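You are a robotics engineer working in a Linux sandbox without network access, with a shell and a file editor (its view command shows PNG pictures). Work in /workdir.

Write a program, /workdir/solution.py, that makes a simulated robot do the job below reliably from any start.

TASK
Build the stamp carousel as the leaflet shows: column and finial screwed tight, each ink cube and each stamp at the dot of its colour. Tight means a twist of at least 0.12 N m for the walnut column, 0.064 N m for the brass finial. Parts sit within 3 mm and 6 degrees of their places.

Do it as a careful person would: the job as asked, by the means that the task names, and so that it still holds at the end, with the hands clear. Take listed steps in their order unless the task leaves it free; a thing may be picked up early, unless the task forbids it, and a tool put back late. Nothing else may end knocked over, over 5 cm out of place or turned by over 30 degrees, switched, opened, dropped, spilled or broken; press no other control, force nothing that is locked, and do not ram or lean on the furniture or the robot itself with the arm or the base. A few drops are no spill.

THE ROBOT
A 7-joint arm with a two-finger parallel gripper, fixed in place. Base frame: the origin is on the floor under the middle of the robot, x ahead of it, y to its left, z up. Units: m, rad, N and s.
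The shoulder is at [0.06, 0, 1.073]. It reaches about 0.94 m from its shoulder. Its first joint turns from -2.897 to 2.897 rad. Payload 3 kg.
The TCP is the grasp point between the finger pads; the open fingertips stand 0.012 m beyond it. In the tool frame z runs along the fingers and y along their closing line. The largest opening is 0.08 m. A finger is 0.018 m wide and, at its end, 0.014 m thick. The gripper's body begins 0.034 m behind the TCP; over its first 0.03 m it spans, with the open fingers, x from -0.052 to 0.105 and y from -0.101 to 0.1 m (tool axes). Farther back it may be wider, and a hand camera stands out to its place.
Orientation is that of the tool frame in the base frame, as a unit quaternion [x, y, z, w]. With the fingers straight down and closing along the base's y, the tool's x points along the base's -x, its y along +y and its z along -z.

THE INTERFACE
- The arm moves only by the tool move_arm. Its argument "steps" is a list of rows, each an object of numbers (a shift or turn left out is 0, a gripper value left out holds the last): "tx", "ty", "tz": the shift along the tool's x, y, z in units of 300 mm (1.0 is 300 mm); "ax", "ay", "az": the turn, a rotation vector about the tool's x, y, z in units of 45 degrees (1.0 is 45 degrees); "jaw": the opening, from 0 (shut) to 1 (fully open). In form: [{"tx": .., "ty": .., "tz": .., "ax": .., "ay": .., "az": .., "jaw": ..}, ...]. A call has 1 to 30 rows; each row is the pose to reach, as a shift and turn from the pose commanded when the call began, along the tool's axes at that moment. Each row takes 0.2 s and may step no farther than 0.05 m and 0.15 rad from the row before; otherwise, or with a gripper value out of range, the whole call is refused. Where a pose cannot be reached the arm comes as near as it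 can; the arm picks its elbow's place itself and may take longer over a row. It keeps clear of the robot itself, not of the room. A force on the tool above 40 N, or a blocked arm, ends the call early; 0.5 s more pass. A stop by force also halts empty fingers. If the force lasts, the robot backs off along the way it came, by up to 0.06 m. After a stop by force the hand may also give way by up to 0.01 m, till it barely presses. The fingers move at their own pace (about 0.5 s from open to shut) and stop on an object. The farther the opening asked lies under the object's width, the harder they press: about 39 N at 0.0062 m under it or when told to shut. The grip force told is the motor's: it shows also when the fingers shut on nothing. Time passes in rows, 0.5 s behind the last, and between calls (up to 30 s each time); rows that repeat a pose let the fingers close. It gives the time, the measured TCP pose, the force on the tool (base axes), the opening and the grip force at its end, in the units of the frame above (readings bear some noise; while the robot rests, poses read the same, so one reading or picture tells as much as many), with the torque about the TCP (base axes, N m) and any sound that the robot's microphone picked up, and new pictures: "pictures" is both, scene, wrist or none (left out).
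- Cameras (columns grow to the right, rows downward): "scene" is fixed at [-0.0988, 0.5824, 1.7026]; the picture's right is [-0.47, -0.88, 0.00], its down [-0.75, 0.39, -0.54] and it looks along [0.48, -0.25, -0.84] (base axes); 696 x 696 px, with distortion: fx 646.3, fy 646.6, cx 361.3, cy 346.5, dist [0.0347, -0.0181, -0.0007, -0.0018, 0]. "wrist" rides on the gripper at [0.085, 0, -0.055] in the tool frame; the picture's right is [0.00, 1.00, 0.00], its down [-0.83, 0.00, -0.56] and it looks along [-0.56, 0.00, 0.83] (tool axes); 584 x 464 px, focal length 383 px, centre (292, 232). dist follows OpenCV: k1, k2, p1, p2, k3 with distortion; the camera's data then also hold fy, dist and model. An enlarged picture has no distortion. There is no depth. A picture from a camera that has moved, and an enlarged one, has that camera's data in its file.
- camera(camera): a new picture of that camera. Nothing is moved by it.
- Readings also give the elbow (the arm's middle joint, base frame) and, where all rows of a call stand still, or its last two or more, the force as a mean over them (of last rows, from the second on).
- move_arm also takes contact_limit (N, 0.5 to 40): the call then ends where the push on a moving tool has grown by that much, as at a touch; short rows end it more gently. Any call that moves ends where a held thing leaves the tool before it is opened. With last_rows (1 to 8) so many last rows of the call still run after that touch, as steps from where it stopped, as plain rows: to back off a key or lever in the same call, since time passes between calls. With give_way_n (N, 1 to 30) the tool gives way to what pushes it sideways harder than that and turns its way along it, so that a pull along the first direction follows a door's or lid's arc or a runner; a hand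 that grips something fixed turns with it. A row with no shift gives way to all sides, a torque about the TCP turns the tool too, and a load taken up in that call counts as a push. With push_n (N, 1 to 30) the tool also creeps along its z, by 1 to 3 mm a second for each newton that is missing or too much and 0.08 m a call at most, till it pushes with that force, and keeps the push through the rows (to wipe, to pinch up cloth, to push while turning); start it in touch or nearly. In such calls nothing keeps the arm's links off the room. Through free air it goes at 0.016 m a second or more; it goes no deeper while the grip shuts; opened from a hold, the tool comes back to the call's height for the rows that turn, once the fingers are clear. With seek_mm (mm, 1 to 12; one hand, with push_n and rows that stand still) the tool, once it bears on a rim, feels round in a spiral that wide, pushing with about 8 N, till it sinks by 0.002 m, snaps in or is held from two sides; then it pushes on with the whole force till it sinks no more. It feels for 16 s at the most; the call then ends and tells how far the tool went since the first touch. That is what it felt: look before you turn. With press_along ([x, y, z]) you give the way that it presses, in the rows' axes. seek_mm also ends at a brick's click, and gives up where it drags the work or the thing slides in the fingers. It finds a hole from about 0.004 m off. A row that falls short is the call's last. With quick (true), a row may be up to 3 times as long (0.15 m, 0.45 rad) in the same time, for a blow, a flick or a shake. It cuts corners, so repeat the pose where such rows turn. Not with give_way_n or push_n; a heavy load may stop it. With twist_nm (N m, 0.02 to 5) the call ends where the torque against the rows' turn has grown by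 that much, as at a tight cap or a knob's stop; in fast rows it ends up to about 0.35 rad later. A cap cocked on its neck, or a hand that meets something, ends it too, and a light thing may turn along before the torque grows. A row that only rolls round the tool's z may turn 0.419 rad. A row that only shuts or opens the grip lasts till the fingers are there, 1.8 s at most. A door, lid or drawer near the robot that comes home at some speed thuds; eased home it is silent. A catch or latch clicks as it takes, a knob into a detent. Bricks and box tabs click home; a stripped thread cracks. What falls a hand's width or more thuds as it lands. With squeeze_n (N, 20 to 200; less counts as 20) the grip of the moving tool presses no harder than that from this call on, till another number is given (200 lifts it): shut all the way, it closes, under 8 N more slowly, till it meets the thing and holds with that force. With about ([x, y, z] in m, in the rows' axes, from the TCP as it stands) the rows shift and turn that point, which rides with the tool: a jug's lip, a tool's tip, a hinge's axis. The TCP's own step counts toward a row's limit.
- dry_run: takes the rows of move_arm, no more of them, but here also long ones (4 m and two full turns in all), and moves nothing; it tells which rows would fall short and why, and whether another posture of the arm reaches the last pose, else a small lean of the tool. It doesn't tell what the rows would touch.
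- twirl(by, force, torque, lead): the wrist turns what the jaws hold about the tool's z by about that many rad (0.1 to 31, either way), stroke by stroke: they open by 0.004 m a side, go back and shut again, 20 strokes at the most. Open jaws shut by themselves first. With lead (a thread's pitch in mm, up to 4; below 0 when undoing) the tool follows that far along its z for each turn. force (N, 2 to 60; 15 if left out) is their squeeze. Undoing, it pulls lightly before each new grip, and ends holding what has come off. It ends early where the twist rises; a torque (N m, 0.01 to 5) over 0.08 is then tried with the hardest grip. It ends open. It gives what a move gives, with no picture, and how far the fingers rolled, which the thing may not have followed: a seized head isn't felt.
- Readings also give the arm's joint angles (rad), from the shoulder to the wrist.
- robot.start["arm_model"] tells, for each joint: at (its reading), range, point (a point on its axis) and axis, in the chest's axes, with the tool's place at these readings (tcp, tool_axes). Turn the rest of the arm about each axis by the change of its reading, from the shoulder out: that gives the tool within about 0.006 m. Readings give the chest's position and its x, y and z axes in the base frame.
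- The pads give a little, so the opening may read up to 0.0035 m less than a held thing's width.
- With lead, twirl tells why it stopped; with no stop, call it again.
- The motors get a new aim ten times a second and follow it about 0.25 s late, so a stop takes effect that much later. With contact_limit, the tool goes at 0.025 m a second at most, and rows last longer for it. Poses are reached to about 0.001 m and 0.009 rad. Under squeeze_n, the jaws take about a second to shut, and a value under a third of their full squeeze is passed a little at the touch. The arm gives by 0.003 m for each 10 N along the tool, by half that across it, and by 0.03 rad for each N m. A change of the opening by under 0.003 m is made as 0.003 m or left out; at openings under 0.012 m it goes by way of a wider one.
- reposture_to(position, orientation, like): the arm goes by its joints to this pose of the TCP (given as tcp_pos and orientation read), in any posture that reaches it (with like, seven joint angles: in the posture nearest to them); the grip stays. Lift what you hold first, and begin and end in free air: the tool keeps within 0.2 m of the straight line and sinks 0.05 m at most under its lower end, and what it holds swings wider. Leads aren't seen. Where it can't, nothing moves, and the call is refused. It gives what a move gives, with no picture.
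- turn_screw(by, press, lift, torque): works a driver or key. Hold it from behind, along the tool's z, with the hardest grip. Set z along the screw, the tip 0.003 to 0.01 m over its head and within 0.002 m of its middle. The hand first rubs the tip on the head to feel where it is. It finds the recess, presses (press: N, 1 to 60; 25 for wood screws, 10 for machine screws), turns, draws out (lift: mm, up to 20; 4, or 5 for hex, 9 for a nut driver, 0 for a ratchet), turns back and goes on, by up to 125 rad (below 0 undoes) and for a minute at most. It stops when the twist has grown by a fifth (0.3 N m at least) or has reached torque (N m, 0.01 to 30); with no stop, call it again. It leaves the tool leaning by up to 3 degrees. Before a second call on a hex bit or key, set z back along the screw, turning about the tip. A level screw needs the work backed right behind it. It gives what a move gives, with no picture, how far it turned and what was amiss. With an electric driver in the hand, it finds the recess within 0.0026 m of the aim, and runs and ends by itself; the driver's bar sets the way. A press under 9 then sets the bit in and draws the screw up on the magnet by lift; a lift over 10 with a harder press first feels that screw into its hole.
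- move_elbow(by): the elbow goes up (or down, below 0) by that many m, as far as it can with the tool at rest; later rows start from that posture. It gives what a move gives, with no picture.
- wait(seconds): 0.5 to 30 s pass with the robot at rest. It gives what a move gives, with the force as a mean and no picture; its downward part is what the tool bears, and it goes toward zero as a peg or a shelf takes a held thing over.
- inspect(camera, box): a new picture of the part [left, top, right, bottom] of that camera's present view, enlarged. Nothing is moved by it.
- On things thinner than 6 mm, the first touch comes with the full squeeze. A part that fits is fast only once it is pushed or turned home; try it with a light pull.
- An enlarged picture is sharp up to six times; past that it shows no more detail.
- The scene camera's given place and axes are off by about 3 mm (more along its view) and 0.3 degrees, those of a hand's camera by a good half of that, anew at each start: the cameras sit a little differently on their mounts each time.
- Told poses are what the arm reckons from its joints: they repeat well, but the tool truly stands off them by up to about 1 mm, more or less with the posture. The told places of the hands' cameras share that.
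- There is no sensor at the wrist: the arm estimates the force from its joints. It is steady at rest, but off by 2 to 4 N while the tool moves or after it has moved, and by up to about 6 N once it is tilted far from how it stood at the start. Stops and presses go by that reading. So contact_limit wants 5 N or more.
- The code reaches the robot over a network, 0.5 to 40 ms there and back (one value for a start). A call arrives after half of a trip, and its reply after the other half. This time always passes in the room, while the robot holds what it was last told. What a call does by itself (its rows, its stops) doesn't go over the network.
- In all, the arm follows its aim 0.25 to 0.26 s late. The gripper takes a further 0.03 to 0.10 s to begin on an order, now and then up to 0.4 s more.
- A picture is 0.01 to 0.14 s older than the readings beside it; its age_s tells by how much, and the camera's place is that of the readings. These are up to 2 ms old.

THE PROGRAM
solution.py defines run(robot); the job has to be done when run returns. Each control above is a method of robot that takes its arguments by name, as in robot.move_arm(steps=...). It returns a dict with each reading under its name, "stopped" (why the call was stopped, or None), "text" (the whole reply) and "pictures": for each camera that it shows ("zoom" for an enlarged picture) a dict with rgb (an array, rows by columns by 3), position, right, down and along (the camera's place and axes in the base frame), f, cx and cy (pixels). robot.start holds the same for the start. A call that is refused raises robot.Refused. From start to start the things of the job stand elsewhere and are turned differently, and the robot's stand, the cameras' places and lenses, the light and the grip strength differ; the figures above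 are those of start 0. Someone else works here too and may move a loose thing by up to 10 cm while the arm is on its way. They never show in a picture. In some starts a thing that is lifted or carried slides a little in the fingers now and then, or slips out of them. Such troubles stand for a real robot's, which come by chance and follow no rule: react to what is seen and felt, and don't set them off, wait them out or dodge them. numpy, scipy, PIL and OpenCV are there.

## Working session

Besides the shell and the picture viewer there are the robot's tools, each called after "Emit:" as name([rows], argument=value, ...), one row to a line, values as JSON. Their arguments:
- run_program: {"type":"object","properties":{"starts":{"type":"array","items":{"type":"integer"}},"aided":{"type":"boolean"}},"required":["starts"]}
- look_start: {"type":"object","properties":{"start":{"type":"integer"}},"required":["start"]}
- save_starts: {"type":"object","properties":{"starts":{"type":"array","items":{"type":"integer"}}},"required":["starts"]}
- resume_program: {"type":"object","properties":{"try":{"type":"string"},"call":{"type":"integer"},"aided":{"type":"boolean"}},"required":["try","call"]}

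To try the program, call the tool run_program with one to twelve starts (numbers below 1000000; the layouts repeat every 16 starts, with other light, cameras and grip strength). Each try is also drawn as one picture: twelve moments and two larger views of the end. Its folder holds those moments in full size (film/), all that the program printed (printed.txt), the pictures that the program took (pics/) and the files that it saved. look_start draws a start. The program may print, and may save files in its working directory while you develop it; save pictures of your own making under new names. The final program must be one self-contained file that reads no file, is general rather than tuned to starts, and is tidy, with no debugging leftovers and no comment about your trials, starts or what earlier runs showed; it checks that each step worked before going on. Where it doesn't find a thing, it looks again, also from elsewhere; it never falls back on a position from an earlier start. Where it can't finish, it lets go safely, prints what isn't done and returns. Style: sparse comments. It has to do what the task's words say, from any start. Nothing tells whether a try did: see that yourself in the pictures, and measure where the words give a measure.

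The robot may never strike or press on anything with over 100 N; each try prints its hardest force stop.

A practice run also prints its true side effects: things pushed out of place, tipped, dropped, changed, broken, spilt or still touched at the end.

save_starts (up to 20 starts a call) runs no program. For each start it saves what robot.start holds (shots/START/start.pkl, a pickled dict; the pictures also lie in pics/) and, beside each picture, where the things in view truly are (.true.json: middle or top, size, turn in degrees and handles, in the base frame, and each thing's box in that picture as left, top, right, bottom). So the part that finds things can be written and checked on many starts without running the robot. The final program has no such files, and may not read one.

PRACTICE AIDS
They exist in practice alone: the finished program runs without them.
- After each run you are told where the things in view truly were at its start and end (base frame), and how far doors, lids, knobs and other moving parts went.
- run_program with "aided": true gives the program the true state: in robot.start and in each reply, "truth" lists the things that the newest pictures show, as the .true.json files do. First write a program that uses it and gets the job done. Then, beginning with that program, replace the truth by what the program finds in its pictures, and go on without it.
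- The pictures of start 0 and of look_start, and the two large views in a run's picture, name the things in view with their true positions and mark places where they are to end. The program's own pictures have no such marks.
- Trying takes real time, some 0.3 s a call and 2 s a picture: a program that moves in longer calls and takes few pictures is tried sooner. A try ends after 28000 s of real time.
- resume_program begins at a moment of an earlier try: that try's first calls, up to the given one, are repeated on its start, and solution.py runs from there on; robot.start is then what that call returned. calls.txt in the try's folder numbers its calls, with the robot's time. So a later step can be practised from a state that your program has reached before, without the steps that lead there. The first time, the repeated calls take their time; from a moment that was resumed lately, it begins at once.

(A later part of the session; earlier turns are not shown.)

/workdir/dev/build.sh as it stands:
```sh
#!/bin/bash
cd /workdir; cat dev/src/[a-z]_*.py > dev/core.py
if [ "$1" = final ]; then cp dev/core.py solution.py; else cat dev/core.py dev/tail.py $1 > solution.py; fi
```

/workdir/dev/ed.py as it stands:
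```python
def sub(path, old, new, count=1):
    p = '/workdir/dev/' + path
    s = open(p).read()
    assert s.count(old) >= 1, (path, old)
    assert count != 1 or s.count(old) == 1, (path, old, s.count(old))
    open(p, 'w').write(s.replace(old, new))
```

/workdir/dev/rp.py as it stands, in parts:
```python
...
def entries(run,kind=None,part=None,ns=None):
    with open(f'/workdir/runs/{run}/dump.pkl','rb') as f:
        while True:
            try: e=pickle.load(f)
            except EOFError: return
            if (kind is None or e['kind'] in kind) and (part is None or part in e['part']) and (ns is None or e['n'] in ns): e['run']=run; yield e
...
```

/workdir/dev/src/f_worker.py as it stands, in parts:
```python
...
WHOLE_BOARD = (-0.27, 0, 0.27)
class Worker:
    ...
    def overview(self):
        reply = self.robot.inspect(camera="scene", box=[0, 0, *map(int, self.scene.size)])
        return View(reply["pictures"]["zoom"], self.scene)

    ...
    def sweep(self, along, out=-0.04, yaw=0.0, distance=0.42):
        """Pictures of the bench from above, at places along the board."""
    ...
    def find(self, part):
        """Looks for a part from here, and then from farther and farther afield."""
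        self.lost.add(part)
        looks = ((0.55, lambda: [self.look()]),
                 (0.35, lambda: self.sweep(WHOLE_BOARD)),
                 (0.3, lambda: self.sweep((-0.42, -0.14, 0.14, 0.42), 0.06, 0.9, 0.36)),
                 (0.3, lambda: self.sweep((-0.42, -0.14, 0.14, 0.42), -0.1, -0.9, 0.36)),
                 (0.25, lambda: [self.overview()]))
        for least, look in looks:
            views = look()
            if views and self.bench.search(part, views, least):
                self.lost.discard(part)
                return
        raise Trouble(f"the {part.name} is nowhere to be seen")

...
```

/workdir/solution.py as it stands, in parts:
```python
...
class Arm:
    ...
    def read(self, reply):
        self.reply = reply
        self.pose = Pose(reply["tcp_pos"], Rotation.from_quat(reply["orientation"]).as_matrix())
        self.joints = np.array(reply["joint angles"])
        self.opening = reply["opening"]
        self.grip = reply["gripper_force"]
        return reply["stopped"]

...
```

View /workdir/runs/020_start32/film.png

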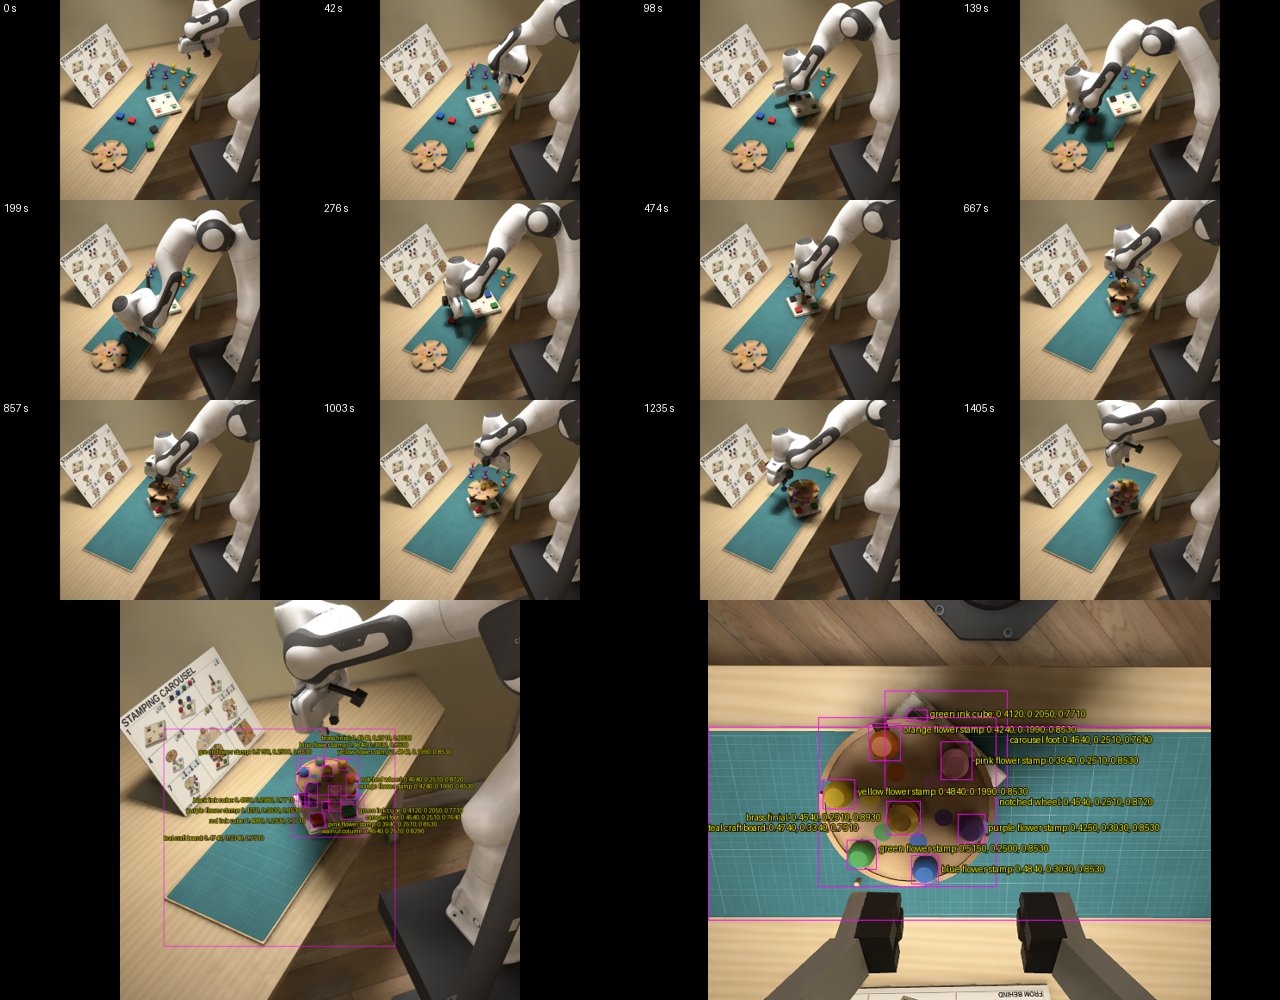

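```bash
cd /workdir; W=170 G='green cube|FIND|TROUBLE' dev/lg 020_start36 140 200; echo; ls runs/020_start33 runs/020_start34 runs/020_start36 | grep FAIL; W=170 dev/lg 020_start33 | grep -B9 -A9 -E 'home. False'; W=170 dev/lg 020_start33 | grep -B3 -A3 FIND;  W=170 dev/lg 020_start34 | grep -B3 -A3 FIND; G='twirl|caught|STEP' W=210 dev/lg 020_start39 240 470
```

```text
 150 211.7 see green cube e0.16 c0.00 [50.6 402.5 764.2] t0.0 y0.0
 150 211.7 see green cube e0.58 c0.89 [128.5 427. 761.2] t0.0 y2.3
 159 227.1 see green cube e0.77 c0.90 [128.8 427.6 760.4] t0.0 y2.1
 159 227.1 take green cube 14 [0. 0.] aside 0 lean 0
 171 243.6 load green cube e0.80 d [-0.1 0. -0.2] rot [-0. 0. 0.4] p [-0.4 0. 21. ] 
 185 263.2 see green cube e0.74 c0.95 [284.8 465.9 772.4] t0.0 y-89.5
 185 263.2 home? True green cube [-0. -0.1 -0.7]

v0014_SEARCHFAIL_orange_stamp.jpg
v0015_SEARCHFAIL_orange_stamp.jpg
v0025_SEARCHFAIL_orange_stamp.jpg
v0038_SEARCHFAIL_orange_stamp.jpg
v0054_REMFAIL_black_cube.jpg
v0150_REMFAIL_green_cube.jpg
 258 350.2 see foot e0.74 c0.86 [481.4 342.3 764.6] t0.1 y-44.5
 264 360.1 move_arm [419.7 341.3 782.7] F [-1.1, -1.0, 0.0] op 0.0313 ['stopped in row 8: TOUCH'] q [1. 0.4 -0.2 2.4 0.3 0.3 -0.2]
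 264 360.1 lowered to -1.1
 275 375.4 see red cube e0.69 c0.87 [419.9 340.9 771.9] t0.0 y-44.7
 275 375.4 home? True red cube [0.8 -0.3 -0.7]
 275 375.4 STEP confirm black cube blue cube green cube red cube
 284 388.4 see black cube e0.61 c0.89 [481.4 404.1 771.2] t0.0 y-43.8
 284 388.4 home? True black cube [0.3 -0.1 -1.4]
 284 388.4 see blue cube e0.63 c0.79 [544.1 341.2 773. ] t11.4 y-44.4
 284 388.4 home? False blue cube [2.6 -2.6 0.6]
 284 388.4 see green cube e0.65 c0.94 [482.5 279.3 771.7] t0.0 y45.3
 284 388.4 home? True green cube [0.5 -0.5 -0.9]
 284 388.4 see red cube e0.59 c0.89 [420.6 341.3 771.6] t0.0 y-44.3
 284 388.4 home? True red cube [1. 0.5 -1. ]
 284 388.4 STEP install blue cube
 292 401.9 see blue cube e0.77 c0.78 [544.3 343. 771.7] t0.0 y-45.0
 292 401.9 home? True blue cube [-0. 0.3 -0.9]
 292 401.9 STEP confirm black cube blue cube green cube red cube
 301 414.7 see black cube e0.59 c0.88 [481.1 403.9 771.3] t0.0 y-44.5
 14 11.0 see green cube e0.56 c0.96 [294.3 309.3 754. ] t11.8 y10.0
 14 11.0 see blue cube e0.63 c0.95 [437.9 488.9 759.6] t0.0 y53.8
 14 11.0 see black cube e0.50 c0.86 [336.4 385.6 759. ] t0.0 y39.3
 14 11.0 FIND orange stamp
 15 11.0 see orange stamp e0.37 c0.02 [269. 589.5 780.8] t0.0 y2.0
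 25 33.3 see orange stamp e0.31 c0.73 [507.5 18.7 750.1] t95.7 y37.2
 38 48.0 see orange stamp e0.00 c0.00 None
 44 56.3 mount [-1.1 1.7 -0.5] [4.3 -1.7 0.4] [275.8 545.5 764.7] t0.0 y-0.3
 45 56.3 STEP install black cube
 54 71.3 see black cube e0.31 c0.00 [139.8 478.9 748.9] t27.5 y91.0
 54 71.3 FIND black cube
 55 71.3 see black cube e0.71 c0.50 [73.1 519.4 758. ] t0.0 y-10.3
 63 81.4 see black cube e0.61 c0.62 [73.3 517.2 760. ] t0.0 y-10.2
 63 81.4 take black cube 14 [0. 0.] aside 0 lean 0
 253 354.3 caught True
 263 396.8 twirl [134.9 616.2 866.4] F [-0.4, 3.7, -0.9] op 0.0418 ['fingers rolled: 10.001', 'strokes: 4'] q [1.4 0.5 0. 2. -0. 0.7 2. ]
 270 436.9 twirl [135.2 616.1 865.3] F [-1.1, 1.9, -1.4] op 0.0418 ['fingers rolled: 10.001', 'strokes: 4'] q [1.4 0.5 0. 1.9 -0. 0.7 2. ]
 281 475.5 twirl [134.8 616.2 865.2] F [0.2, 1.7, -0.2] op 0.042 ['fingers rolled: 2.688', 'strokes: 4', 'stopped: the twist at the wrist rose to the torque asked for'] q [1. 0.6 0.5 1.9 -0.4 0.7 -0.5]
 291 497.9 twirl [134.8 616.4 865.1] F [0.7, 1.5, -1.9] op 0.0418 ['fingers rolled: 0.017', 'strokes: 2', 'stopped: the twist at the wrist rose to the torque asked for'] q [0.8 0.6 0.7 1.9 -0.5 0.8 -1.3]
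 302 513.1 STEP install wheel
 338 570.5 STEP install brass finial
 373 626.5 caught True
 380 664.6 twirl [135.2 616. 902.7] F [-0.5, 2.7, -1.1] op 0.0392 ['fingers rolled: 10.001', 'strokes: 4'] q [1.5 0.4 -0. 1.9 0. 0.8 1.9]
 390 708.5 twirl [135.3 615.6 901.4] F [-1.4, 2.7, -1.0] op 0.0394 ['fingers rolled: 10.001', 'strokes: 4'] q [1.4 0.4 0.1 1.9 -0.1 0.8 2. ]
 401 761.3 twirl [135.1 616.1 899.3] F [-0.9, 0.6, -1.6] op 0.0407 ['fingers rolled: 10.001', 'strokes: 5'] q [0.8 0.5 0.7 1.9 -0.4 0.8 -0.9]
 411 796.7 twirl [134.9 616. 899.3] F [-1.6, 3.0, -1.6] op 0.0392 ['fingers rolled: 5.341', 'strokes: 4', 'stopped: the twist at the wrist rose to the torque asked for'] q [1. 0.5 0.5 1.9 -0.3 0.8 0.1]
 421 819.9 twirl [135. 616.1 899. ] F [0.2, 2.8, -1.3] op 0.04 ['fingers rolled: 0.035', 'strokes: 2', 'stopped: the twist at the wrist rose to the torque asked for'] q [0.8 0.6 0.7 1.9 -0.5 0.8 -1.2]
 432 835.2 STEP install yellow stamp
```

```bash
cd /workdir; W=170 G='orange|FIND|TROUBLE' dev/lg 020_start33; cd dev; python3 rp.py 020_start33 3 0014_SEARCHFAIL 0025_SEARCHFAIL 0038_SEARCHFAIL; ls ../runs/020_start33 | grep orange
```

```text
 14 11.0 see orange stamp e0.31 c0.65 [507.5 18.6 750.1] t96.0 y36.6
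 14 11.0 FIND orange stamp
 15 11.0 see orange stamp e0.37 c0.02 [269. 589.5 780.8] t0.0 y2.0
 25 33.3 see orange stamp e0.31 c0.73 [507.5 18.7 750.1] t95.7 y37.2
 38 48.0 see orange stamp e0.00 c0.00 None
 50 61.5 see orange stamp e0.36 c0.77 [505.2 21.9 754.5] t94.0 y36.0
 558 1008.2 STEP install orange stamp
 568 1027.6 see orange stamp e0.77 c0.88 [506.3 16.9 747.8] t112.5 y41.0
 568 1027.6 take orange stamp 7 [-0. -112.] aside 0 lean 1
 585 1050.1 load orange stamp e0.74 d [-0.8 0.1 0.9] rot [0. -0. -0.4] p [-7.2 0.1 4.9] 
 599 1069.5 see orange stamp e0.79 c0.70 [286.5 401.4 764.3] t94.8 y36.8
 599 1069.5 take orange stamp 53 [0. 52.] aside 0 lean 43
 615 1091.6 load orange stamp e0.66 d [-2.4 -0.7 1.4] rot [0. 0. -1.] p [39.4 -0.7 41. ] 
 631 1118.0 see orange stamp e0.80 c0.96 [287.8 405. 782.4] t0.0 y-128.4
 631 1118.0 take orange stamp 53 [0. 0.] aside 0 lean 0
 643 1133.8 load orange stamp e0.72 d [-0.1 0.1 -0.2] rot [0. -0. -0.] p [0. 0.1 59.6] 
 662 1162.1 see orange stamp e0.65 c0.66 [493.5 284.4 853.5] t0.0 y-129.3
 662 1162.1 home? True orange stamp [-1.3 0.4 -1.1]
 841 1436.1 STEP confirm yellow stamp orange stamp pink stamp purple stamp blue stamp green stamp
 850 1450.3 see orange stamp e0.69 c0.47 [483.8 284.4 854.5] t0.0 y-141.2
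 850 1450.3 home? True orange stamp [-1.9 1.2 -0.1]
v0014_SEARCHFAIL_orange_stamp.jpg
v0015_SEARCHFAIL_orange_stamp.jpg
v0025_SEARCHFAIL_orange_stamp.jpg
v0038_SEARCHFAIL_orange_stamp.jpg
v0050_search_orange_stamp.jpg
v0568_rem_orange_stamp.jpg
v0585_load_orange_stamp.jpg
v0599_rem_orange_stamp.jpg
v0615_load_orange_stamp.jpg
v0631_rem_orange_stamp.jpg
v0643_load_orange_stamp.jpg
v0662_rem_orange_stamp.jpg
v0850_rem_orange_stamp.jpg
```

View /workdir/dev/t.jpg

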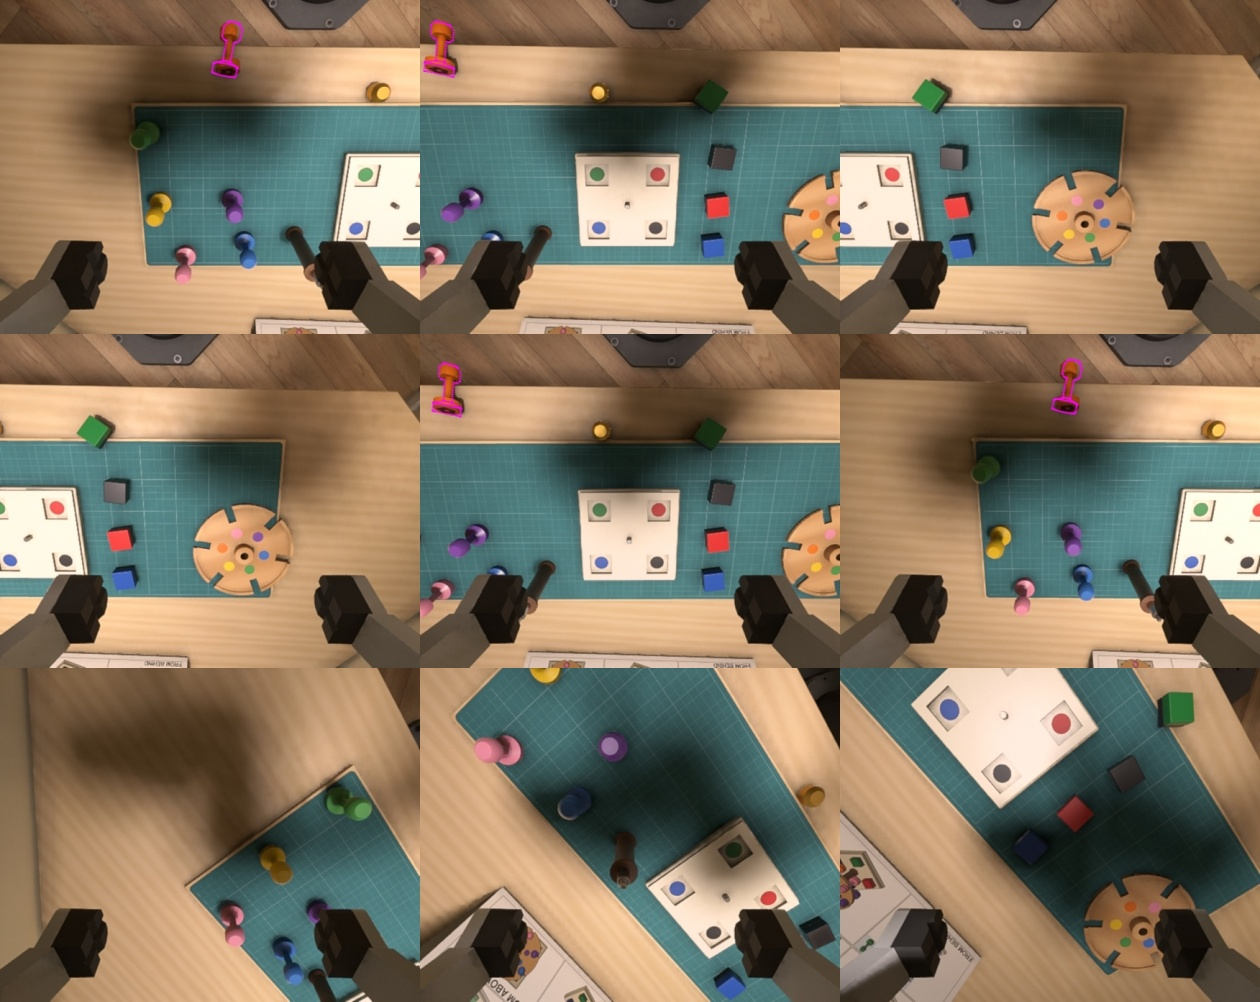

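```bash
cd /workdir/dev; cat > t_ang.py <<'E'
from rp import *
import glob,os
for d in sorted(glob.glob('/workdir/runs/01[0-9]_start*')):
    run=os.path.basename(d)
    try:
        E=list(entries(run)); T=E[-1]['truth']; T0=E[0]['truth']
        if abs(T['walnut column']['centre'][2]-.829)>.002: continue
        f=T['carousel foot']; c=T['walnut column']; fi=T['brass finial']
        print(run,'foot',f['yaw'],'col0',T0['walnut column']['yaw'],'col',c['yaw'],'rel %.0f'%((c['yaw']-f['yaw'])%360),'z %.4f'%(c['centre'][2]-f['centre'][2]),'| fin0',T0.get('brass finial',{}).get('yaw'),'fin',fi['yaw'],'rel %.0f'%((fi['yaw']-c['yaw'])%360),'z %.4f'%(fi['centre'][2]-c['centre'][2]))
    except Exception as x: pass
E
python3 t_ang.py; cd ..; G='twirl|caught|STEP' W=170 dev/lg 020_start32 220 440
```

```text
013_start2 foot 0.0 col0 0.0 col 56.0 rel 56 z 0.0650 | fin0 97.0 fin 121.0 rel 65 z 0.0640
013_start9 foot 0.0 col0 0.0 col 55.0 rel 55 z 0.0650 | fin0 0.0 fin -1.0 rel 304 z 0.0640
015_start1 foot -44.0 col0 -44.0 col 11.0 rel 55 z 0.0650 | fin0 -88.0 fin -24.0 rel 325 z 0.0640
015_start3 foot 2.0 col0 0.0 col 49.0 rel 47 z 0.0650 | fin0 -90.0 fin -36.0 rel 275 z 0.0640
015_start5 foot 0.0 col0 0.0 col 47.0 rel 47 z 0.0650 | fin0 -87.0 fin -99.0 rel 214 z 0.0640
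016_start1 foot -44.0 col0 -44.0 col 5.0 rel 49 z 0.0650 | fin0 -88.0 fin -88.0 rel 267 z -0.0790
016_start14 foot 0.0 col0 0.0 col 50.0 rel 50 z 0.0650 | fin0 -124.0 fin -117.0 rel 193 z 0.0640
016_start3 foot 0.0 col0 0.0 col 52.0 rel 52 z 0.0650 | fin0 -90.0 fin -37.0 rel 271 z 0.0640
016_start4 foot 0.0 col0 0.0 col 43.0 rel 43 z 0.0650 | fin0 -82.0 fin -5.0 rel 312 z 0.0640
017_start1 foot -44.0 col0 -44.0 col 2.0 rel 46 z 0.0650 | fin0 -88.0 fin -8.0 rel 350 z 0.0640
017_start10 foot 0.0 col0 0.0 col 47.0 rel 47 z 0.0650 | fin0 -168.0 fin -119.0 rel 194 z 0.0640
017_start14 foot 0.0 col0 0.0 col 60.0 rel 60 z 0.0650 | fin0 -124.0 fin 4.0 rel 304 z 0.0640
017_start2 foot 0.0 col0 0.0 col 49.0 rel 49 z 0.0650 | fin0 97.0 fin 97.0 rel 48 z -0.0700
019_start11 foot 0.0 col0 0.0 col 46.0 rel 46 z 0.0650 | fin0 -87.0 fin -84.0 rel 230 z 0.0640
019_start12 foot 0.0 col0 0.0 col 52.0 rel 52 z 0.0650 | fin0 -72.0 fin 73.0 rel 21 z 0.0640
019_start13 foot 0.0 col0 0.0 col 43.0 rel 43 z 0.0650 | fin0 14.0 fin 69.0 rel 26 z 0.0640
019_start2 foot 0.0 col0 0.0 col 50.0 rel 50 z 0.0650 | fin0 97.0 fin 121.0 rel 71 z 0.0640
019_start7 foot 0.0 col0 0.0 col 47.0 rel 47 z 0.0650 | fin0 -173.0 fin -125.0 rel 188 z 0.0640
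019_start8 foot 0.0 col0 0.0 col 51.0 rel 51 z 0.0650 | fin0 -62.0 fin -82.0 rel 227 z 0.0640
 234 316.4 STEP confirm black cube blue cube green cube red cube
 243 329.1 STEP install walnut column
 274 373.3 caught True
 283 425.0 twirl [454.3 250.5 867.3] F [0.6, 1.2, -0.2] op 0.0421 ['fingers rolled: 10.001', 'strokes: 5'] q [0. 0.2 0.5 2.5 -0.2 0.5 -1. ]
 292 473.6 twirl [454.1 250.5 864.8] F [0.4, 1.3, -0.3] op 0.0417 ['fingers rolled: 10.001', 'strokes: 5'] q [0.1 0.2 0.4 2.5 -0.1 0.5 -1.1]
 302 507.6 twirl [453.9 250.7 865. ] F [1.5, -0.1, 2.3] op 0.0417 ['fingers rolled: 2.723', 'strokes: 4', 'stopped: the twist at the wrist rose to the torque asked for'] 
 312 532.4 twirl [454.4 250.5 864.9] F [1.6, 0.2, -1.5] op 0.0421 ['fingers rolled: 0.035', 'strokes: 2', 'stopped: the twist at the wrist rose to the torque asked for'] 
 323 547.7 STEP install wheel
 359 610.9 STEP install brass finial
 393 659.4 caught True
 404 713.6 twirl [454. 250.2 902.9] F [1.3, 0.6, -0.7] op 0.0406 ['fingers rolled: 10.001', 'strokes: 5'] q [0.1 0.1 0.4 2.5 -0. 0.6 -1.1]
 414 763.7 twirl [453.8 251.3 901.4] F [2.2, -0.1, 1.0] op 0.0406 ['fingers rolled: 10.001', 'strokes: 5'] q [0.2 0.1 0.4 2.5 -0. 0.6 -1.2]
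 424 813.4 twirl [454. 250.8 899.5] F [0.0, 1.1, 1.1] op 0.039 ['fingers rolled: 10.001', 'strokes: 5'] q [0.2 0.1 0.3 2.5 -0. 0.6 -1.1]
 434 850.3 twirl [453.6 250.6 898.1] F [1.7, 1.4, 0.5] op 0.0394 ['fingers rolled: 5.341', 'strokes: 4', 'stopped: the twist at the wrist rose to the torque asked for'] q
```

```bash
cd /workdir/dev; python3 - <<'E'
from ed import sub
sub('src/f_worker.py', '''                 (0.25, lambda: [self.overview()]))''', '''                 (0.22, lambda: self.sweep(WHOLE_BOARD, -0.1)),
                 (0.25, lambda: [self.overview()]))''')
E
./build.sh; python3 -c "import ast;ast.parse(open('/workdir/solution.py').read())"; cat > sum.sh <<'E'
#!/bin/bash
cd /workdir; for d in runs/$1_start*; do f=$d/log.txt; echo ${d#runs/} dry $(grep -c DRY $f) unw $(grep -c UNWIND $f) low $(grep -c lowered $f) find $(grep -c FIND $f) fail $(ls $d | grep -c FAIL) homeF $(grep -c 'home? False' $f) tr $(grep -c TROUBLE $f) $(tail -1 $f); done
E
chmod +x sum.sh
```

```text
(no output)
```

Emit:
run_program(starts=[40,41,42,43,44,45,46,47], aided=false)

```text
start 40: the program ran to its end; ended at 1364 s after 788 calls; force stops 0; side effects: none; picture: runs/021_start40/film.png
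truly, at the start (base frame, m): carousel foot middle [0.24, 0.581, 0.764], turned 0.0 degrees; red ink cube middle [0.105, 0.586, 0.759], turned 8.0 degrees; green ink cube middle [0.039, 0.42, 0.755], turned 59.0 degrees; blue ink cube middle [0.105, 0.656, 0.759], turned 8.0 degrees; black ink cube middle [0.105, 0.511, 0.759], turned -6.0 degrees; notched wheel middle [-0.112, 0.606, 0.759], turned 60.0 degrees; pink flower stamp middle [0.55, 0.646, 0.781], turned 0.0 degrees; orange flower stamp middle [0.455, 0.491, 0.781], turned 0.0 degrees; yellow flower stamp middle [0.518, 0.59, 0.781], turned -107.0 degrees; green flower stamp middle [0.527, 0.45, 0.781], turned -33.0 degrees; blue flower stamp middle [0.487, 0.678, 0.781], turned -30.0 degrees; purple flower stamp middle [0.448, 0.595, 0.781], turned -143.0 degrees; walnut column middle [0.375, 0.641, 0.811], turned 0.0 degrees; brass finial middle [0.397, 0.537, 0.759], turned -62.0 degrees; teal craft board middle [0.24, 0.571, 0.751], turned 0.0 degrees
truly, at the end (base frame, m): carousel foot middle [0.241, 0.581, 0.764], turned 0.0 degrees; red ink cube middle [0.197, 0.537, 0.771], turned 0.0 degrees; green ink cube middle [0.284, 0.537, 0.771], turned 90.0 degrees; blue ink cube middle [0.285, 0.625, 0.771], turned -91.0 degrees; black ink cube middle [0.196, 0.626, 0.771], turned 0.0 degrees; notched wheel middle [0.241, 0.582, 0.872], turned -9.0 degrees; pink flower stamp middle [0.234, 0.522, 0.853], turned -8.0 degrees; orange flower stamp middle [0.289, 0.545, 0.853], turned 52.0 degrees; yellow flower stamp middle [0.296, 0.604, 0.853], turned 7.0 degrees; green flower stamp middle [0.25, 0.639, 0.853], turned 141.0 degrees; blue flower stamp middle [0.194, 0.619, 0.853], turned -148.0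 degrees; purple flower stamp middle [0.186, 0.559, 0.853], turned 138.0 degrees; walnut column middle [0.241, 0.581, 0.829], turned 51.0 degrees; brass finial middle [0.241, 0.581, 0.893], turned -83.0 degrees; teal craft board middle [0.24, 0.571, 0.751], turned 0.0 degrees
Mishap: the fingers did not close on the blue cube
Mishap: the wheel slipped out of the fingers
The carousel is built.

start 41: the program ran to its end; ended at 1261 s after 714 calls; force stops 0; side effects: none; picture: runs/021_start41/film.png
truly, at the start (base frame, m): carousel foot middle [0.17, 0.511, 0.764], turned 0.0 degrees; red ink cube middle [0.035, 0.516, 0.759], turned 8.0 degrees; green ink cube middle [-0.011, 0.389, 0.759], turned 113.0 degrees; blue ink cube middle [0.022, 0.63, 0.759], turned 54.0 degrees; black ink cube middle [0.011, 0.458, 0.759], turned 166.0 degrees; notched wheel middle [-0.162, 0.473, 0.759], turned 56.0 degrees; pink flower stamp middle [0.48, 0.576, 0.781], turned 0.0 degrees; orange flower stamp middle [0.368, 0.384, 0.781], turned 38.0 degrees; yellow flower stamp middle [0.503, 0.484, 0.781], turned -174.0 degrees; green flower stamp middle [0.437, 0.375, 0.781], turned 126.0 degrees; blue flower stamp middle [0.385, 0.581, 0.781], turned 0.0 degrees; purple flower stamp middle [0.39, 0.501, 0.781], turned 0.0 degrees; walnut column middle [0.305, 0.571, 0.811], turned 0.0 degrees; brass finial middle [0.305, 0.451, 0.759], turned 0.0 degrees; teal craft board middle [0.17, 0.501, 0.751], turned 0.0 degrees
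truly, at the end (base frame, m): carousel foot middle [0.17, 0.511, 0.764], turned 0.0 degrees; red ink cube middle [0.125, 0.466, 0.771], turned 0.0 degrees; green ink cube middle [0.214, 0.467, 0.771], turned 90.0 degrees; blue ink cube middle [0.213, 0.555, 0.771], turned -90.0 degrees; black ink cube middle [0.126, 0.555, 0.771], turned 90.0 degrees; notched wheel middle [0.17, 0.511, 0.872], turned -8.0 degrees; pink flower stamp middle [0.16, 0.451, 0.853], turned -23.0 degrees; orange flower stamp middle [0.218, 0.474, 0.853], turned 91.0 degrees; yellow flower stamp middle [0.226, 0.533, 0.853], turned -61.0 degrees; green flower stamp middle [0.179, 0.571, 0.853], turned -62.0 degrees; blue flower stamp middle [0.122, 0.548, 0.853], turned -123.0 degrees; purple flower stamp middle [0.113, 0.489, 0.853], turned -84.0 degrees; walnut column middle [0.17, 0.511, 0.829], turned 57.0 degrees; brass finial middle [0.17, 0.511, 0.893], turned -1.0 degrees; teal craft board middle [0.17, 0.501, 0.751], turned 0.0 degrees
The carousel is built.

start 42: the program ran to its end; ended at 1373 s after 796 calls; force stops 0; side effects: none; picture: runs/021_start42/film.png
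truly, at the start (base frame, m): carousel foot middle [0.276, 0.546, 0.764], turned 0.0 degrees; red ink cube middle [0.141, 0.551, 0.759], turned 8.0 degrees; green ink cube middle [0.155, 0.383, 0.755], turned 120.0 degrees; blue ink cube middle [0.141, 0.621, 0.759], turned 8.0 degrees; black ink cube middle [0.127, 0.462, 0.759], turned 30.0 degrees; notched wheel middle [-0.073, 0.542, 0.759], turned -56.0 degrees; pink flower stamp middle [0.553, 0.67, 0.781], turned -167.0 degrees; orange flower stamp middle [0.52, 0.403, 0.781], turned -80.0 degrees; yellow flower stamp middle [0.569, 0.552, 0.781], turned 45.0 degrees; green flower stamp middle [0.639, 0.443, 0.781], turned 154.0 degrees; blue flower stamp middle [0.482, 0.648, 0.781], turned 98.0 degrees; purple flower stamp middle [0.496, 0.536, 0.781], turned 0.0 degrees; walnut column middle [0.411, 0.606, 0.811], turned 0.0 degrees; brass finial middle [0.404, 0.448, 0.759], turned -168.0 degrees; teal craft board middle [0.276, 0.536, 0.751], turned 0.0 degrees
truly, at the end (base frame, m): carousel foot middle [0.275, 0.546, 0.764], turned 0.0 degrees; red ink cube middle [0.232, 0.502, 0.771], turned 0.0 degrees; green ink cube middle [0.319, 0.502, 0.771], turned 89.0 degrees; blue ink cube middle [0.319, 0.59, 0.771], turned -90.0 degrees; black ink cube middle [0.231, 0.59, 0.771], turned 0.0 degrees; notched wheel middle [0.276, 0.546, 0.872], turned -13.0 degrees; pink flower stamp middle [0.264, 0.488, 0.853], turned 165.0 degrees; orange flower stamp middle [0.32, 0.503, 0.853], turned -31.0 degrees; yellow flower stamp middle [0.333, 0.562, 0.853], turned 148.0 degrees; green flower stamp middle [0.288, 0.605, 0.853], turned -23.0 degrees; blue flower stamp middle [0.232, 0.588, 0.853],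 turned -33.0 degrees; purple flower stamp middle [0.219, 0.529, 0.853], turned -63.0 degrees; walnut column middle [0.275, 0.546, 0.829], turned 47.0 degrees; brass finial middle [0.275, 0.546, 0.893], turned -119.0 degrees; teal craft board middle [0.276, 0.536, 0.751], turned 0.0 degrees
Mishap: the brass finial is not in its place
The carousel is built.

start 43: the program ran to its end; ended at 1333 s after 763 calls; force stops 0; side effects: none; picture: runs/021_start43/film.png
truly, at the start (base frame, m): carousel foot middle [0.311, 0.581, 0.764], turned 0.0 degrees; red ink cube middle [0.16, 0.53, 0.759], turned -180.0 degrees; green ink cube middle [0.077, 0.496, 0.759], turned 150.0 degrees; blue ink cube middle [0.176, 0.656, 0.759], turned 8.0 degrees; black ink cube middle [0.192, 0.472, 0.759], turned -55.0 degrees; notched wheel middle [-0.021, 0.614, 0.759], turned 174.0 degrees; pink flower stamp middle [0.624, 0.656, 0.781], turned 54.0 degrees; orange flower stamp middle [0.526, 0.491, 0.781], turned 0.0 degrees; yellow flower stamp middle [0.595, 0.559, 0.781], turned 107.0 degrees; green flower stamp middle [0.576, 0.462, 0.781], turned 44.0 degrees; blue flower stamp middle [0.537, 0.664, 0.781], turned 87.0 degrees; purple flower stamp middle [0.509, 0.563, 0.781], turned -176.0 degrees; walnut column middle [0.446, 0.641, 0.811], turned 0.0 degrees; brass finial middle [0.414, 0.488, 0.759], turned -87.0 degrees; teal craft board middle [0.311, 0.571, 0.751], turned 0.0 degrees
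truly, at the end (base frame, m): carousel foot middle [0.311, 0.581, 0.764], turned 0.0 degrees; red ink cube middle [0.267, 0.537, 0.771], turned 180.0 degrees; green ink cube middle [0.355, 0.537, 0.771], turned 90.0 degrees; blue ink cube middle [0.355, 0.625, 0.771], turned -90.0 degrees; black ink cube middle [0.267, 0.625, 0.771], turned -90.0 degrees; notched wheel middle [0.311, 0.581, 0.872], turned 13.0 degrees; pink flower stamp middle [0.324, 0.522, 0.853], turned 93.0 degrees; orange flower stamp middle [0.367, 0.565, 0.853], turned 76.0 degrees; yellow flower stamp middle [0.354, 0.622, 0.853], turned -117.0 degrees; green flower stamp middle [0.299, 0.639, 0.853], turned -144.0 degrees; blue flower stamp middle [0.254, 0.6, 0.853], turned 27.0 degrees; purple flower stamp middle [0.268, 0.54, 0.853], turned 142.0 degrees; walnut column middle [0.311, 0.581, 0.829], turned 46.0 degrees; brass finial middle [0.311, 0.581, 0.893], turned -83.0 degrees; teal craft board middle [0.311, 0.571, 0.751], turned 0.0 degrees
The carousel is built.

start 44: the program ran to its end; ended at 1300 s after 743 calls; force stops 0; side effects: none; picture: runs/021_start44/film.png
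truly, at the start (base frame, m): carousel foot middle [0.24, 0.581, 0.764], turned 0.0 degrees; red ink cube middle [0.105, 0.586, 0.759], turned 8.0 degrees; green ink cube middle [0.112, 0.427, 0.757], turned -35.0 degrees; blue ink cube middle [0.105, 0.656, 0.759], turned 8.0 degrees; black ink cube middle [0.088, 0.518, 0.759], turned -73.0 degrees; notched wheel middle [-0.109, 0.601, 0.759], turned -37.0 degrees; pink flower stamp middle [0.523, 0.69, 0.781], turned -105.0 degrees; orange flower stamp middle [0.455, 0.491, 0.781], turned 0.0 degrees; yellow flower stamp middle [0.527, 0.59, 0.781], turned -143.0 degrees; green flower stamp middle [0.543, 0.52, 0.781], turned -75.0 degrees; blue flower stamp middle [0.455, 0.651, 0.781], turned 0.0 degrees; purple flower stamp middle [0.46, 0.571, 0.781], turned 0.0 degrees; walnut column middle [0.375, 0.641, 0.811], turned 0.0 degrees; brass finial middle [0.381, 0.504, 0.759], turned -72.0 degrees; teal craft board middle [0.24, 0.571, 0.751], turned 0.0 degrees
truly, at the end (base frame, m): carousel foot middle [0.24, 0.58, 0.764], turned 0.0 degrees; red ink cube middle [0.196, 0.537, 0.771], turned 1.0 degrees; green ink cube middle [0.284, 0.536, 0.771], turned 0.0 degrees; blue ink cube middle [0.284, 0.624, 0.771], turned -90.0 degrees; black ink cube middle [0.197, 0.625, 0.771], turned -91.0 degrees; notched wheel middle [0.24, 0.581, 0.872], turned -7.0 degrees; pink flower stamp middle [0.233, 0.521, 0.853], turned -97.0 degrees; orange flower stamp middle [0.288, 0.547, 0.853], turned 53.0 degrees; yellow flower stamp middle [0.295, 0.604, 0.853], turned -29.0 degrees; green flower stamp middle [0.248, 0.64, 0.853], turned 96.0 degrees; blue flower stamp middle [0.192, 0.616, 0.853], turned -121.0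 degrees; purple flower stamp middle [0.184, 0.558, 0.853], turned -82.0 degrees; walnut column middle [0.24, 0.58, 0.829], turned 52.0 degrees; brass finial middle [0.24, 0.58, 0.893], turned 72.0 degrees; teal craft board middle [0.24, 0.571, 0.751], turned 0.0 degrees
The carousel is built.

start 45: the program ran to its end; ended at 1437 s after 834 calls; force stops 0; side effects: none; picture: runs/021_start45/film.png
truly, at the start (base frame, m): carousel foot middle [0.17, 0.581, 0.764], turned 0.0 degrees; red ink cube middle [0.035, 0.586, 0.759], turned 8.0 degrees; green ink cube middle [-0.08, 0.47, 0.759], turned -72.0 degrees; blue ink cube middle [0.035, 0.656, 0.759], turned 8.0 degrees; black ink cube middle [0.049, 0.47, 0.759], turned -22.0 degrees; notched wheel middle [-0.154, 0.581, 0.759], turned -133.0 degrees; pink flower stamp middle [0.48, 0.646, 0.781], turned 0.0 degrees; orange flower stamp middle [0.415, 0.449, 0.781], turned 26.0 degrees; yellow flower stamp middle [0.525, 0.508, 0.781], turned -44.0 degrees; green flower stamp middle [0.614, 0.454, 0.754], turned 99.0 degrees; blue flower stamp middle [0.385, 0.651, 0.781], turned 0.0 degrees; purple flower stamp middle [0.409, 0.595, 0.781], turned -161.0 degrees; walnut column middle [0.305, 0.641, 0.811], turned 0.0 degrees; brass finial middle [0.272, 0.449, 0.759], turned 14.0 degrees
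truly, at the end (base frame, m): carousel foot middle [0.17, 0.581, 0.764], turned 0.0 degrees; red ink cube middle [0.125, 0.537, 0.771], turned 1.0 degrees; green ink cube middle [0.214, 0.537, 0.771], turned -89.0 degrees; blue ink cube middle [0.213, 0.625, 0.771], turned -91.0 degrees; black ink cube middle [0.125, 0.625, 0.771], turned -90.0 degrees; notched wheel middle [0.17, 0.581, 0.872], turned -36.0 degrees; pink flower stamp middle [0.133, 0.533, 0.853], turned -51.0 degrees; orange flower stamp middle [0.193, 0.528, 0.853], turned 36.0 degrees; yellow flower stamp middle [0.229, 0.575, 0.853], turned 40.0 degrees; green flower stamp middle [0.205, 0.628, 0.853], turned -63.0 degrees; blue flower stamp middle [0.147, 0.636, 0.853], turned 168.0 degrees; purple flower stamp middle [0.11, 0.589, 0.853], turned 86.0 degrees; walnut column middle [0.17, 0.581, 0.829], turned 43.0 degrees; brass finial middle [0.17, 0.581, 0.893], turned 70.0 degrees; teal craft board middle [0.17, 0.571, 0.751], turned 0.0 degrees
Mishap: the wheel is not where it was
The carousel is built.

start 46: the program ran to its end; ended at 1371 s after 765 calls; force stops 0; side effects: none; picture: runs/021_start46/film.png
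truly, at the start (base frame, m): carousel foot middle [0.134, 0.475, 0.764], turned 0.0 degrees; red ink cube middle [-0.001, 0.48, 0.759], turned 8.0 degrees; green ink cube middle [-0.056, 0.334, 0.759], turned 137.0 degrees; blue ink cube middle [-0.001, 0.55, 0.759], turned 8.0 degrees; black ink cube middle [0.023, 0.335, 0.759], turned 47.0 degrees; notched wheel middle [-0.178, 0.508, 0.759], turned -105.0 degrees; pink flower stamp middle [0.438, 0.586, 0.781], turned -158.0 degrees; yellow flower stamp middle [0.449, 0.46, 0.781], turned 0.0 degrees; green flower stamp middle [0.423, 0.378, 0.781], turned 144.0 degrees; blue flower stamp middle [0.349, 0.545, 0.781], turned 0.0 degrees; purple flower stamp middle [0.354, 0.465, 0.781], turned 0.0 degrees; walnut column middle [0.269, 0.535, 0.811], turned 0.0 degrees; brass finial middle [0.251, 0.291, 0.75], turned -124.0 degrees
truly, at the end (base frame, m): carousel foot middle [0.135, 0.474, 0.764], turned 0.0 degrees; red ink cube middle [0.091, 0.431, 0.771], turned 0.0 degrees; green ink cube middle [0.179, 0.43, 0.771], turned 90.0 degrees; blue ink cube middle [0.179, 0.518, 0.771], turned -91.0 degrees; black ink cube middle [0.091, 0.518, 0.771], turned 0.0 degrees; notched wheel middle [0.135, 0.475, 0.872], turned -5.0 degrees; pink flower stamp middle [0.129, 0.416, 0.853], turned 176.0 degrees; orange flower stamp middle [0.183, 0.442, 0.853], turned 58.0 degrees; yellow flower stamp middle [0.189, 0.501, 0.853], turned 119.0 degrees; green flower stamp middle [0.141, 0.534, 0.853], turned -42.0 degrees; blue flower stamp middle [0.085, 0.508, 0.853], turned -94.0 degrees; purple flower stamp middle [0.079, 0.45, 0.853], turned -79.0 degrees; walnut column middle [0.135, 0.474, 0.829], turned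 60.0 degrees; brass finial middle [0.135, 0.474, 0.893], turned -132.0 degrees; teal craft board middle [0.134, 0.465, 0.751], turned 0.0 degrees
The carousel is built.

start 47: the program ran to its end; ended at 1293 s after 716 calls; force stops 0; side effects: none; picture: runs/021_start47/film.png
truly, at the start (base frame, m): carousel foot middle [0.546, -0.064, 0.764], turned -90.0 degrees; red ink cube middle [0.482, 0.102, 0.759], turned 142.0 degrees; green ink cube middle [0.441, 0.146, 0.759], turned -96.0 degrees; blue ink cube middle [0.621, 0.071, 0.759], turned -82.0 degrees; black ink cube middle [0.408, 0.08, 0.759], turned 102.0 degrees; notched wheel middle [0.568, 0.257, 0.759], turned 91.0 degrees; pink flower stamp middle [0.62, -0.402, 0.781], turned -26.0 degrees; orange flower stamp middle [0.456, -0.279, 0.781], turned -90.0 degrees; yellow flower stamp middle [0.505, -0.346, 0.781], turned 143.0 degrees; green flower stamp middle [0.451, -0.369, 0.781], turned -90.0 degrees; blue flower stamp middle [0.661, -0.296, 0.781], turned -166.0 degrees; purple flower stamp middle [0.536, -0.284, 0.781], turned -90.0 degrees; walnut column middle [0.606, -0.199, 0.811], turned -90.0 degrees; brass finial middle [0.503, -0.234, 0.759], turned 5.0 degrees; teal craft board middle [0.536, -0.064, 0.751], turned -90.0 degrees
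truly, at the end (base frame, m): carousel foot middle [0.546, -0.063, 0.764], turned -90.0 degrees; red ink cube middle [0.502, -0.019, 0.771], turned 90.0 degrees; green ink cube middle [0.502, -0.107, 0.771], turned 180.0 degrees; blue ink cube middle [0.59, -0.108, 0.771], turned 180.0 degrees; black ink cube middle [0.589, -0.02, 0.771], turned 0.0 degrees; notched wheel middle [0.546, -0.063, 0.872], turned -83.0 degrees; pink flower stamp middle [0.486, -0.068, 0.853], turned -35.0 degrees; orange flower stamp middle [0.521, -0.116, 0.853], turned -39.0 degrees; yellow flower stamp middle [0.58, -0.111, 0.853], turned -90.0 degrees; green flower stamp middle [0.605, -0.055, 0.853], turned 77.0 degrees; blue flower stamp middle [0.569, -0.007, 0.853], turned 86.0 degrees; purple flower stamp middle [0.51, -0.014, 0.853], turned -157.0 degrees; walnut column middle [0.546, -0.063, 0.829], turned -44.0 degrees; brass finial middle [0.546, -0.063, 0.893], turned 6.0 degrees; teal craft board middle [0.536, -0.064, 0.751], turned -90.0 degrees
The carousel is built.
```

```bash
cd /workdir; dev/sum.sh 021; W=170 dev/lg 021_start42 | grep -B8 -A26 TROUBLE; echo; W=170 dev/lg 021_start45 | grep -B10 -A22 TROUBLE; ls runs/021_start4[25] | grep FAIL
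```

```text
021_start40 dry 0 unw 3 low 14 find 0 fail 1 homeF 0 tr 2 788 1363.5 END cpu 72
021_start41 dry 0 unw 3 low 13 find 1 fail 2 homeF 0 tr 0 714 1261.5 END cpu 62
021_start42 dry 0 unw 3 low 16 find 0 fail 0 homeF 1 tr 1 796 1373.0 END cpu 70
021_start43 dry 0 unw 1 low 15 find 0 fail 0 homeF 0 tr 0 763 1333.4 END cpu 65
021_start44 dry 0 unw 1 low 16 find 0 fail 0 homeF 0 tr 0 743 1300.2 END cpu 62
021_start45 dry 0 unw 3 low 20 find 0 fail 2 homeF 0 tr 1 834 1436.8 END cpu 71
021_start46 dry 0 unw 7 low 15 find 0 fail 0 homeF 0 tr 0 765 1371.0 END cpu 70
021_start47 dry 0 unw 2 low 14 find 0 fail 0 homeF 0 tr 0 716 1292.8 END cpu 58
 405 681.3 twirl [275.9 545.9 901.8] F [1.4, -0.9, 3.9] op 0.0406 ['fingers rolled: 10.001', 'strokes: 4'] q [1.3 0.3 -0.1 2.1 0.1 0.7 1.9]
 413 723.0 twirl [276. 545.7 900.5] F [1.6, -1.0, 1.2] op 0.0391 ['fingers rolled: 10.001', 'strokes: 4'] q [1.3 0.3 -0.1 2.1 0.1 0.7 1.9]
 424 769.5 twirl [275.7 546.1 899.2] F [0.9, -1.3, 3.5] op 0.0391 ['fingers rolled: 10.001', 'strokes: 4'] q [1.3 0.4 -0.2 2.1 0.1 0.7 1.9]
 433 807.9 twirl [276. 545.9 898.4] F [-0.1, -1.0, 1.8] op 0.04 ['fingers rolled: 5.428', 'strokes: 4', 'stopped: the twist at the wrist rose to the torque asked for'] q 
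 443 830.0 twirl [275.1 546.1 897.6] F [0.5, 0.5, 4.8] op 0.0391 ['fingers rolled: 0.035', 'strokes: 2', 'stopped: the twist at the wrist rose to the torque asked for'] q
 454 845.0 see wheel e0.68 c0.98 [276. 546. 872.2] t0.1 y90.0
 454 845.0 see brass finial e0.44 c0.63 [278.6 547.5 896.1] t24.5 y5.5
 454 845.0 home? False brass finial [4.7 -5.9 3.1]
 454 845.0 TROUBLE the brass finial is not in its place
 467 860.1 see wheel e0.63 c0.99 [276.1 545.5 872.2] t0.0 y90.2
 467 860.1 see yellow stamp e0.60 c0.80 [568.1 550.5 781. ] t0.0 y0.2
 467 860.1 see orange stamp e0.54 c0.91 [521.2 402.6 778.8] t0.0 y6.1
 467 860.1 see pink stamp e0.62 c0.67 [553.5 671.5 778.6] t0.0 y7.3
 467 860.1 see purple stamp e0.61 c0.86 [495.7 535.3 780.5] t0.0 y-8.6
 467 860.1 see blue stamp e0.61 c0.82 [480.8 650.6 776.8] t0.0 y-4.9
 467 860.1 see green stamp e0.53 c0.80 [637.2 442. 785.2] t0.0 y-6.2
 467 860.1 see brass finial e0.71 c0.73 [276. 547.6 890. ] t0.0 y15.8
 476 885.9 twirl [275.2 545.8 898.3] F [-1.1, -1.9, 3.0] op 0.0391 ['fingers rolled: 0.0', 'strokes: 2', 'stopped: the twist at the wrist rose to the torque asked for'] q
 484 904.4 twirl [276.3 545.8 898.4] F [0.3, -0.8, 4.4] op 0.0391 ['fingers rolled: 0.035', 'strokes: 2', 'stopped: the twist at the wrist rose to the torque asked for'] 
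 495 919.3 see wheel e0.67 c0.97 [276.2 546. 872.2] t0.1 y90.0
 495 919.3 see brass finial e0.69 c0.55 [276. 546. 893.6] t0.0 y1.6
 495 919.3 home? True brass finial [0.2 -0.2 -0.4]
 495 919.3 STEP install yellow stamp
 505 936.3 see yellow stamp e0.82 c0.87 [568.7 551.6 781.7] t0.0 y-1.9
 505 936.3 take yellow stamp 53 [0. 0.] aside 0 lean 0
 511 945.0 opening 0.0232 20.8
 515 950.9 load yellow stamp e0.78 d [0. -0.7 -0.1] rot [0.4 0. 0. ] p [0. -0.7 60. ] 
 516 950.9 see wheel e0.77 c0.82 [276.2 546.3 872.2] t0.0 y90.0
 523 963.5 move_arm [327.8 575.9 879.8] F [-0.1, -1.4, 2.8] op 0.0229 ['stopped in row 11: TOUCH'] q [0.7 0.6 0.5 1.9 -0.4 0.8 -2.3]
 523 963.5 lowered to -1.9
 534 978.7 see wheel e0.72 c0.97 [276.1 546.4 872.2] t0.1 y93.9
 534 978.7 see yellow stamp e0.69 c0.47 [326.2 579.8 854.3] t0.0 y115.3
 534 978.7 home? True yellow stamp [0.2 -0.2 0.1]
 534 978.7 STEP install orange stamp
 544 996.7 see orange stamp e0.74 c0.86 [520.4 403.1 781.7] t0.0 y7.4

 489 930.9 see wheel e0.72 c0.73 [168.1 580.2 872.4] t0.1 y53.2
 489 930.9 see yellow stamp e0.78 c0.46 [227.5 573.2 854.8] t0.0 y82.2
 489 930.9 home? True yellow stamp [-0.2 0.1 0.4]
 489 930.9 STEP install orange stamp
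 499 948.4 see orange stamp e0.82 c0.85 [413.7 448.4 782.1] t0.0 y-5.0
 499 948.4 take orange stamp 53 [0. 0.] aside 0 lean 0
 509 962.4 opening 0.0224 29.3
 513 966.2 load orange stamp e0.87 d [-0.1 0.7 -0.4] rot [-0.3 -0.1 0.1] p [0.2 0.7 59.7] 
 514 966.2 see wheel e0.17 c0.00 [178.5 573.2 872.4] t0.0 y38.1
 514 966.2 see wheel e0.00 c0.00 None
 514 966.2 TROUBLE the wheel is not where it was
 514 966.2 put_aside 0
 519 970.6 load orange stamp e0.83 d [-0.1 0.3 -0.2] rot [-0.1 0. 0. ] p [0.2 0.9 59.6] 
 522 974.5 move_arm [349.1 488.8 809.6] F [-0.1, 0.1, 1.1] op 0.0224 ['stopped in row 9: TOUCH'] q [0.4 0.6 0.6 2.1 -0.6 0.6 -0.1]
 522 974.5 lowered to 1.5
 531 984.7 UNWIND [0.3 0.4 0.8 1.6 -0.4 1.5 -0.4]
 533 988.6 reposture_to [176.3 506.7 1049.6] F [0.2, 0.8, 1.2] op 0.0796 [] q [1.1 -0.1 0.2 2.2 0. 1. -0.2]
 540 993.8 see wheel e0.67 c1.00 [167.6 580.2 872.4] t0.1 y53.4
 540 993.8 see orange stamp e0.73 c0.59 [347.6 488.5 782.9] t0.0 y-5.2
 540 993.8 see pink stamp e0.76 c0.85 [476.7 645.2 782.3] t0.0 y6.8
 540 993.8 see purple stamp e0.73 c0.80 [406. 594.3 782.4] t0.0 y-1.5
 540 993.8 see blue stamp e0.77 c0.76 [381.9 650.2 782.7] t0.0 y-8.7
 540 993.8 see green stamp e0.72 c0.54 [614.5 454.4 748.3] t94.4 y-103.4
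 549 1009.2 see orange stamp e0.84 c0.89 [348.6 488.5 782.3] t0.0 y-2.9
 549 1009.2 take orange stamp 53 [0. 0.] aside 0 lean 0
 556 1019.4 opening 0.0228 29.3
 560 1022.7 load orange stamp e0.82 d [-0.1 -0.2 -0.3] rot [0.2 -0. 0.1] p [-0.3 -0.2 59.8] 
 561 1022.7 see wheel e0.69 c0.08 [167.7 580.6 872.4] t0.0 y53.5
 572 1041.2 move_arm [192.2 525.3 881. ] F [-0.4, 0.7, 1.9] op 0.0228 ['stopped in row 10: TOUCH'] q [0.7 0.3 0.6 2.2 -0.3 0.6 -0.4]
 572 1041.2 lowered to -0.7
 583 1056.6 see wheel e0.69 c0.83 [168.3 580.2 872.4] t0.1 y52.9
 583 1056.6 see orange stamp e0.68 c0.72 [191.5 525.2 853.3] t0.0 y6.5
 583 1056.6 home? True orange stamp [-0.3 0. -1.1]
v0514_REMFAIL_wheel.jpg
v0514_SEARCHFAIL_wheel.jpg
```

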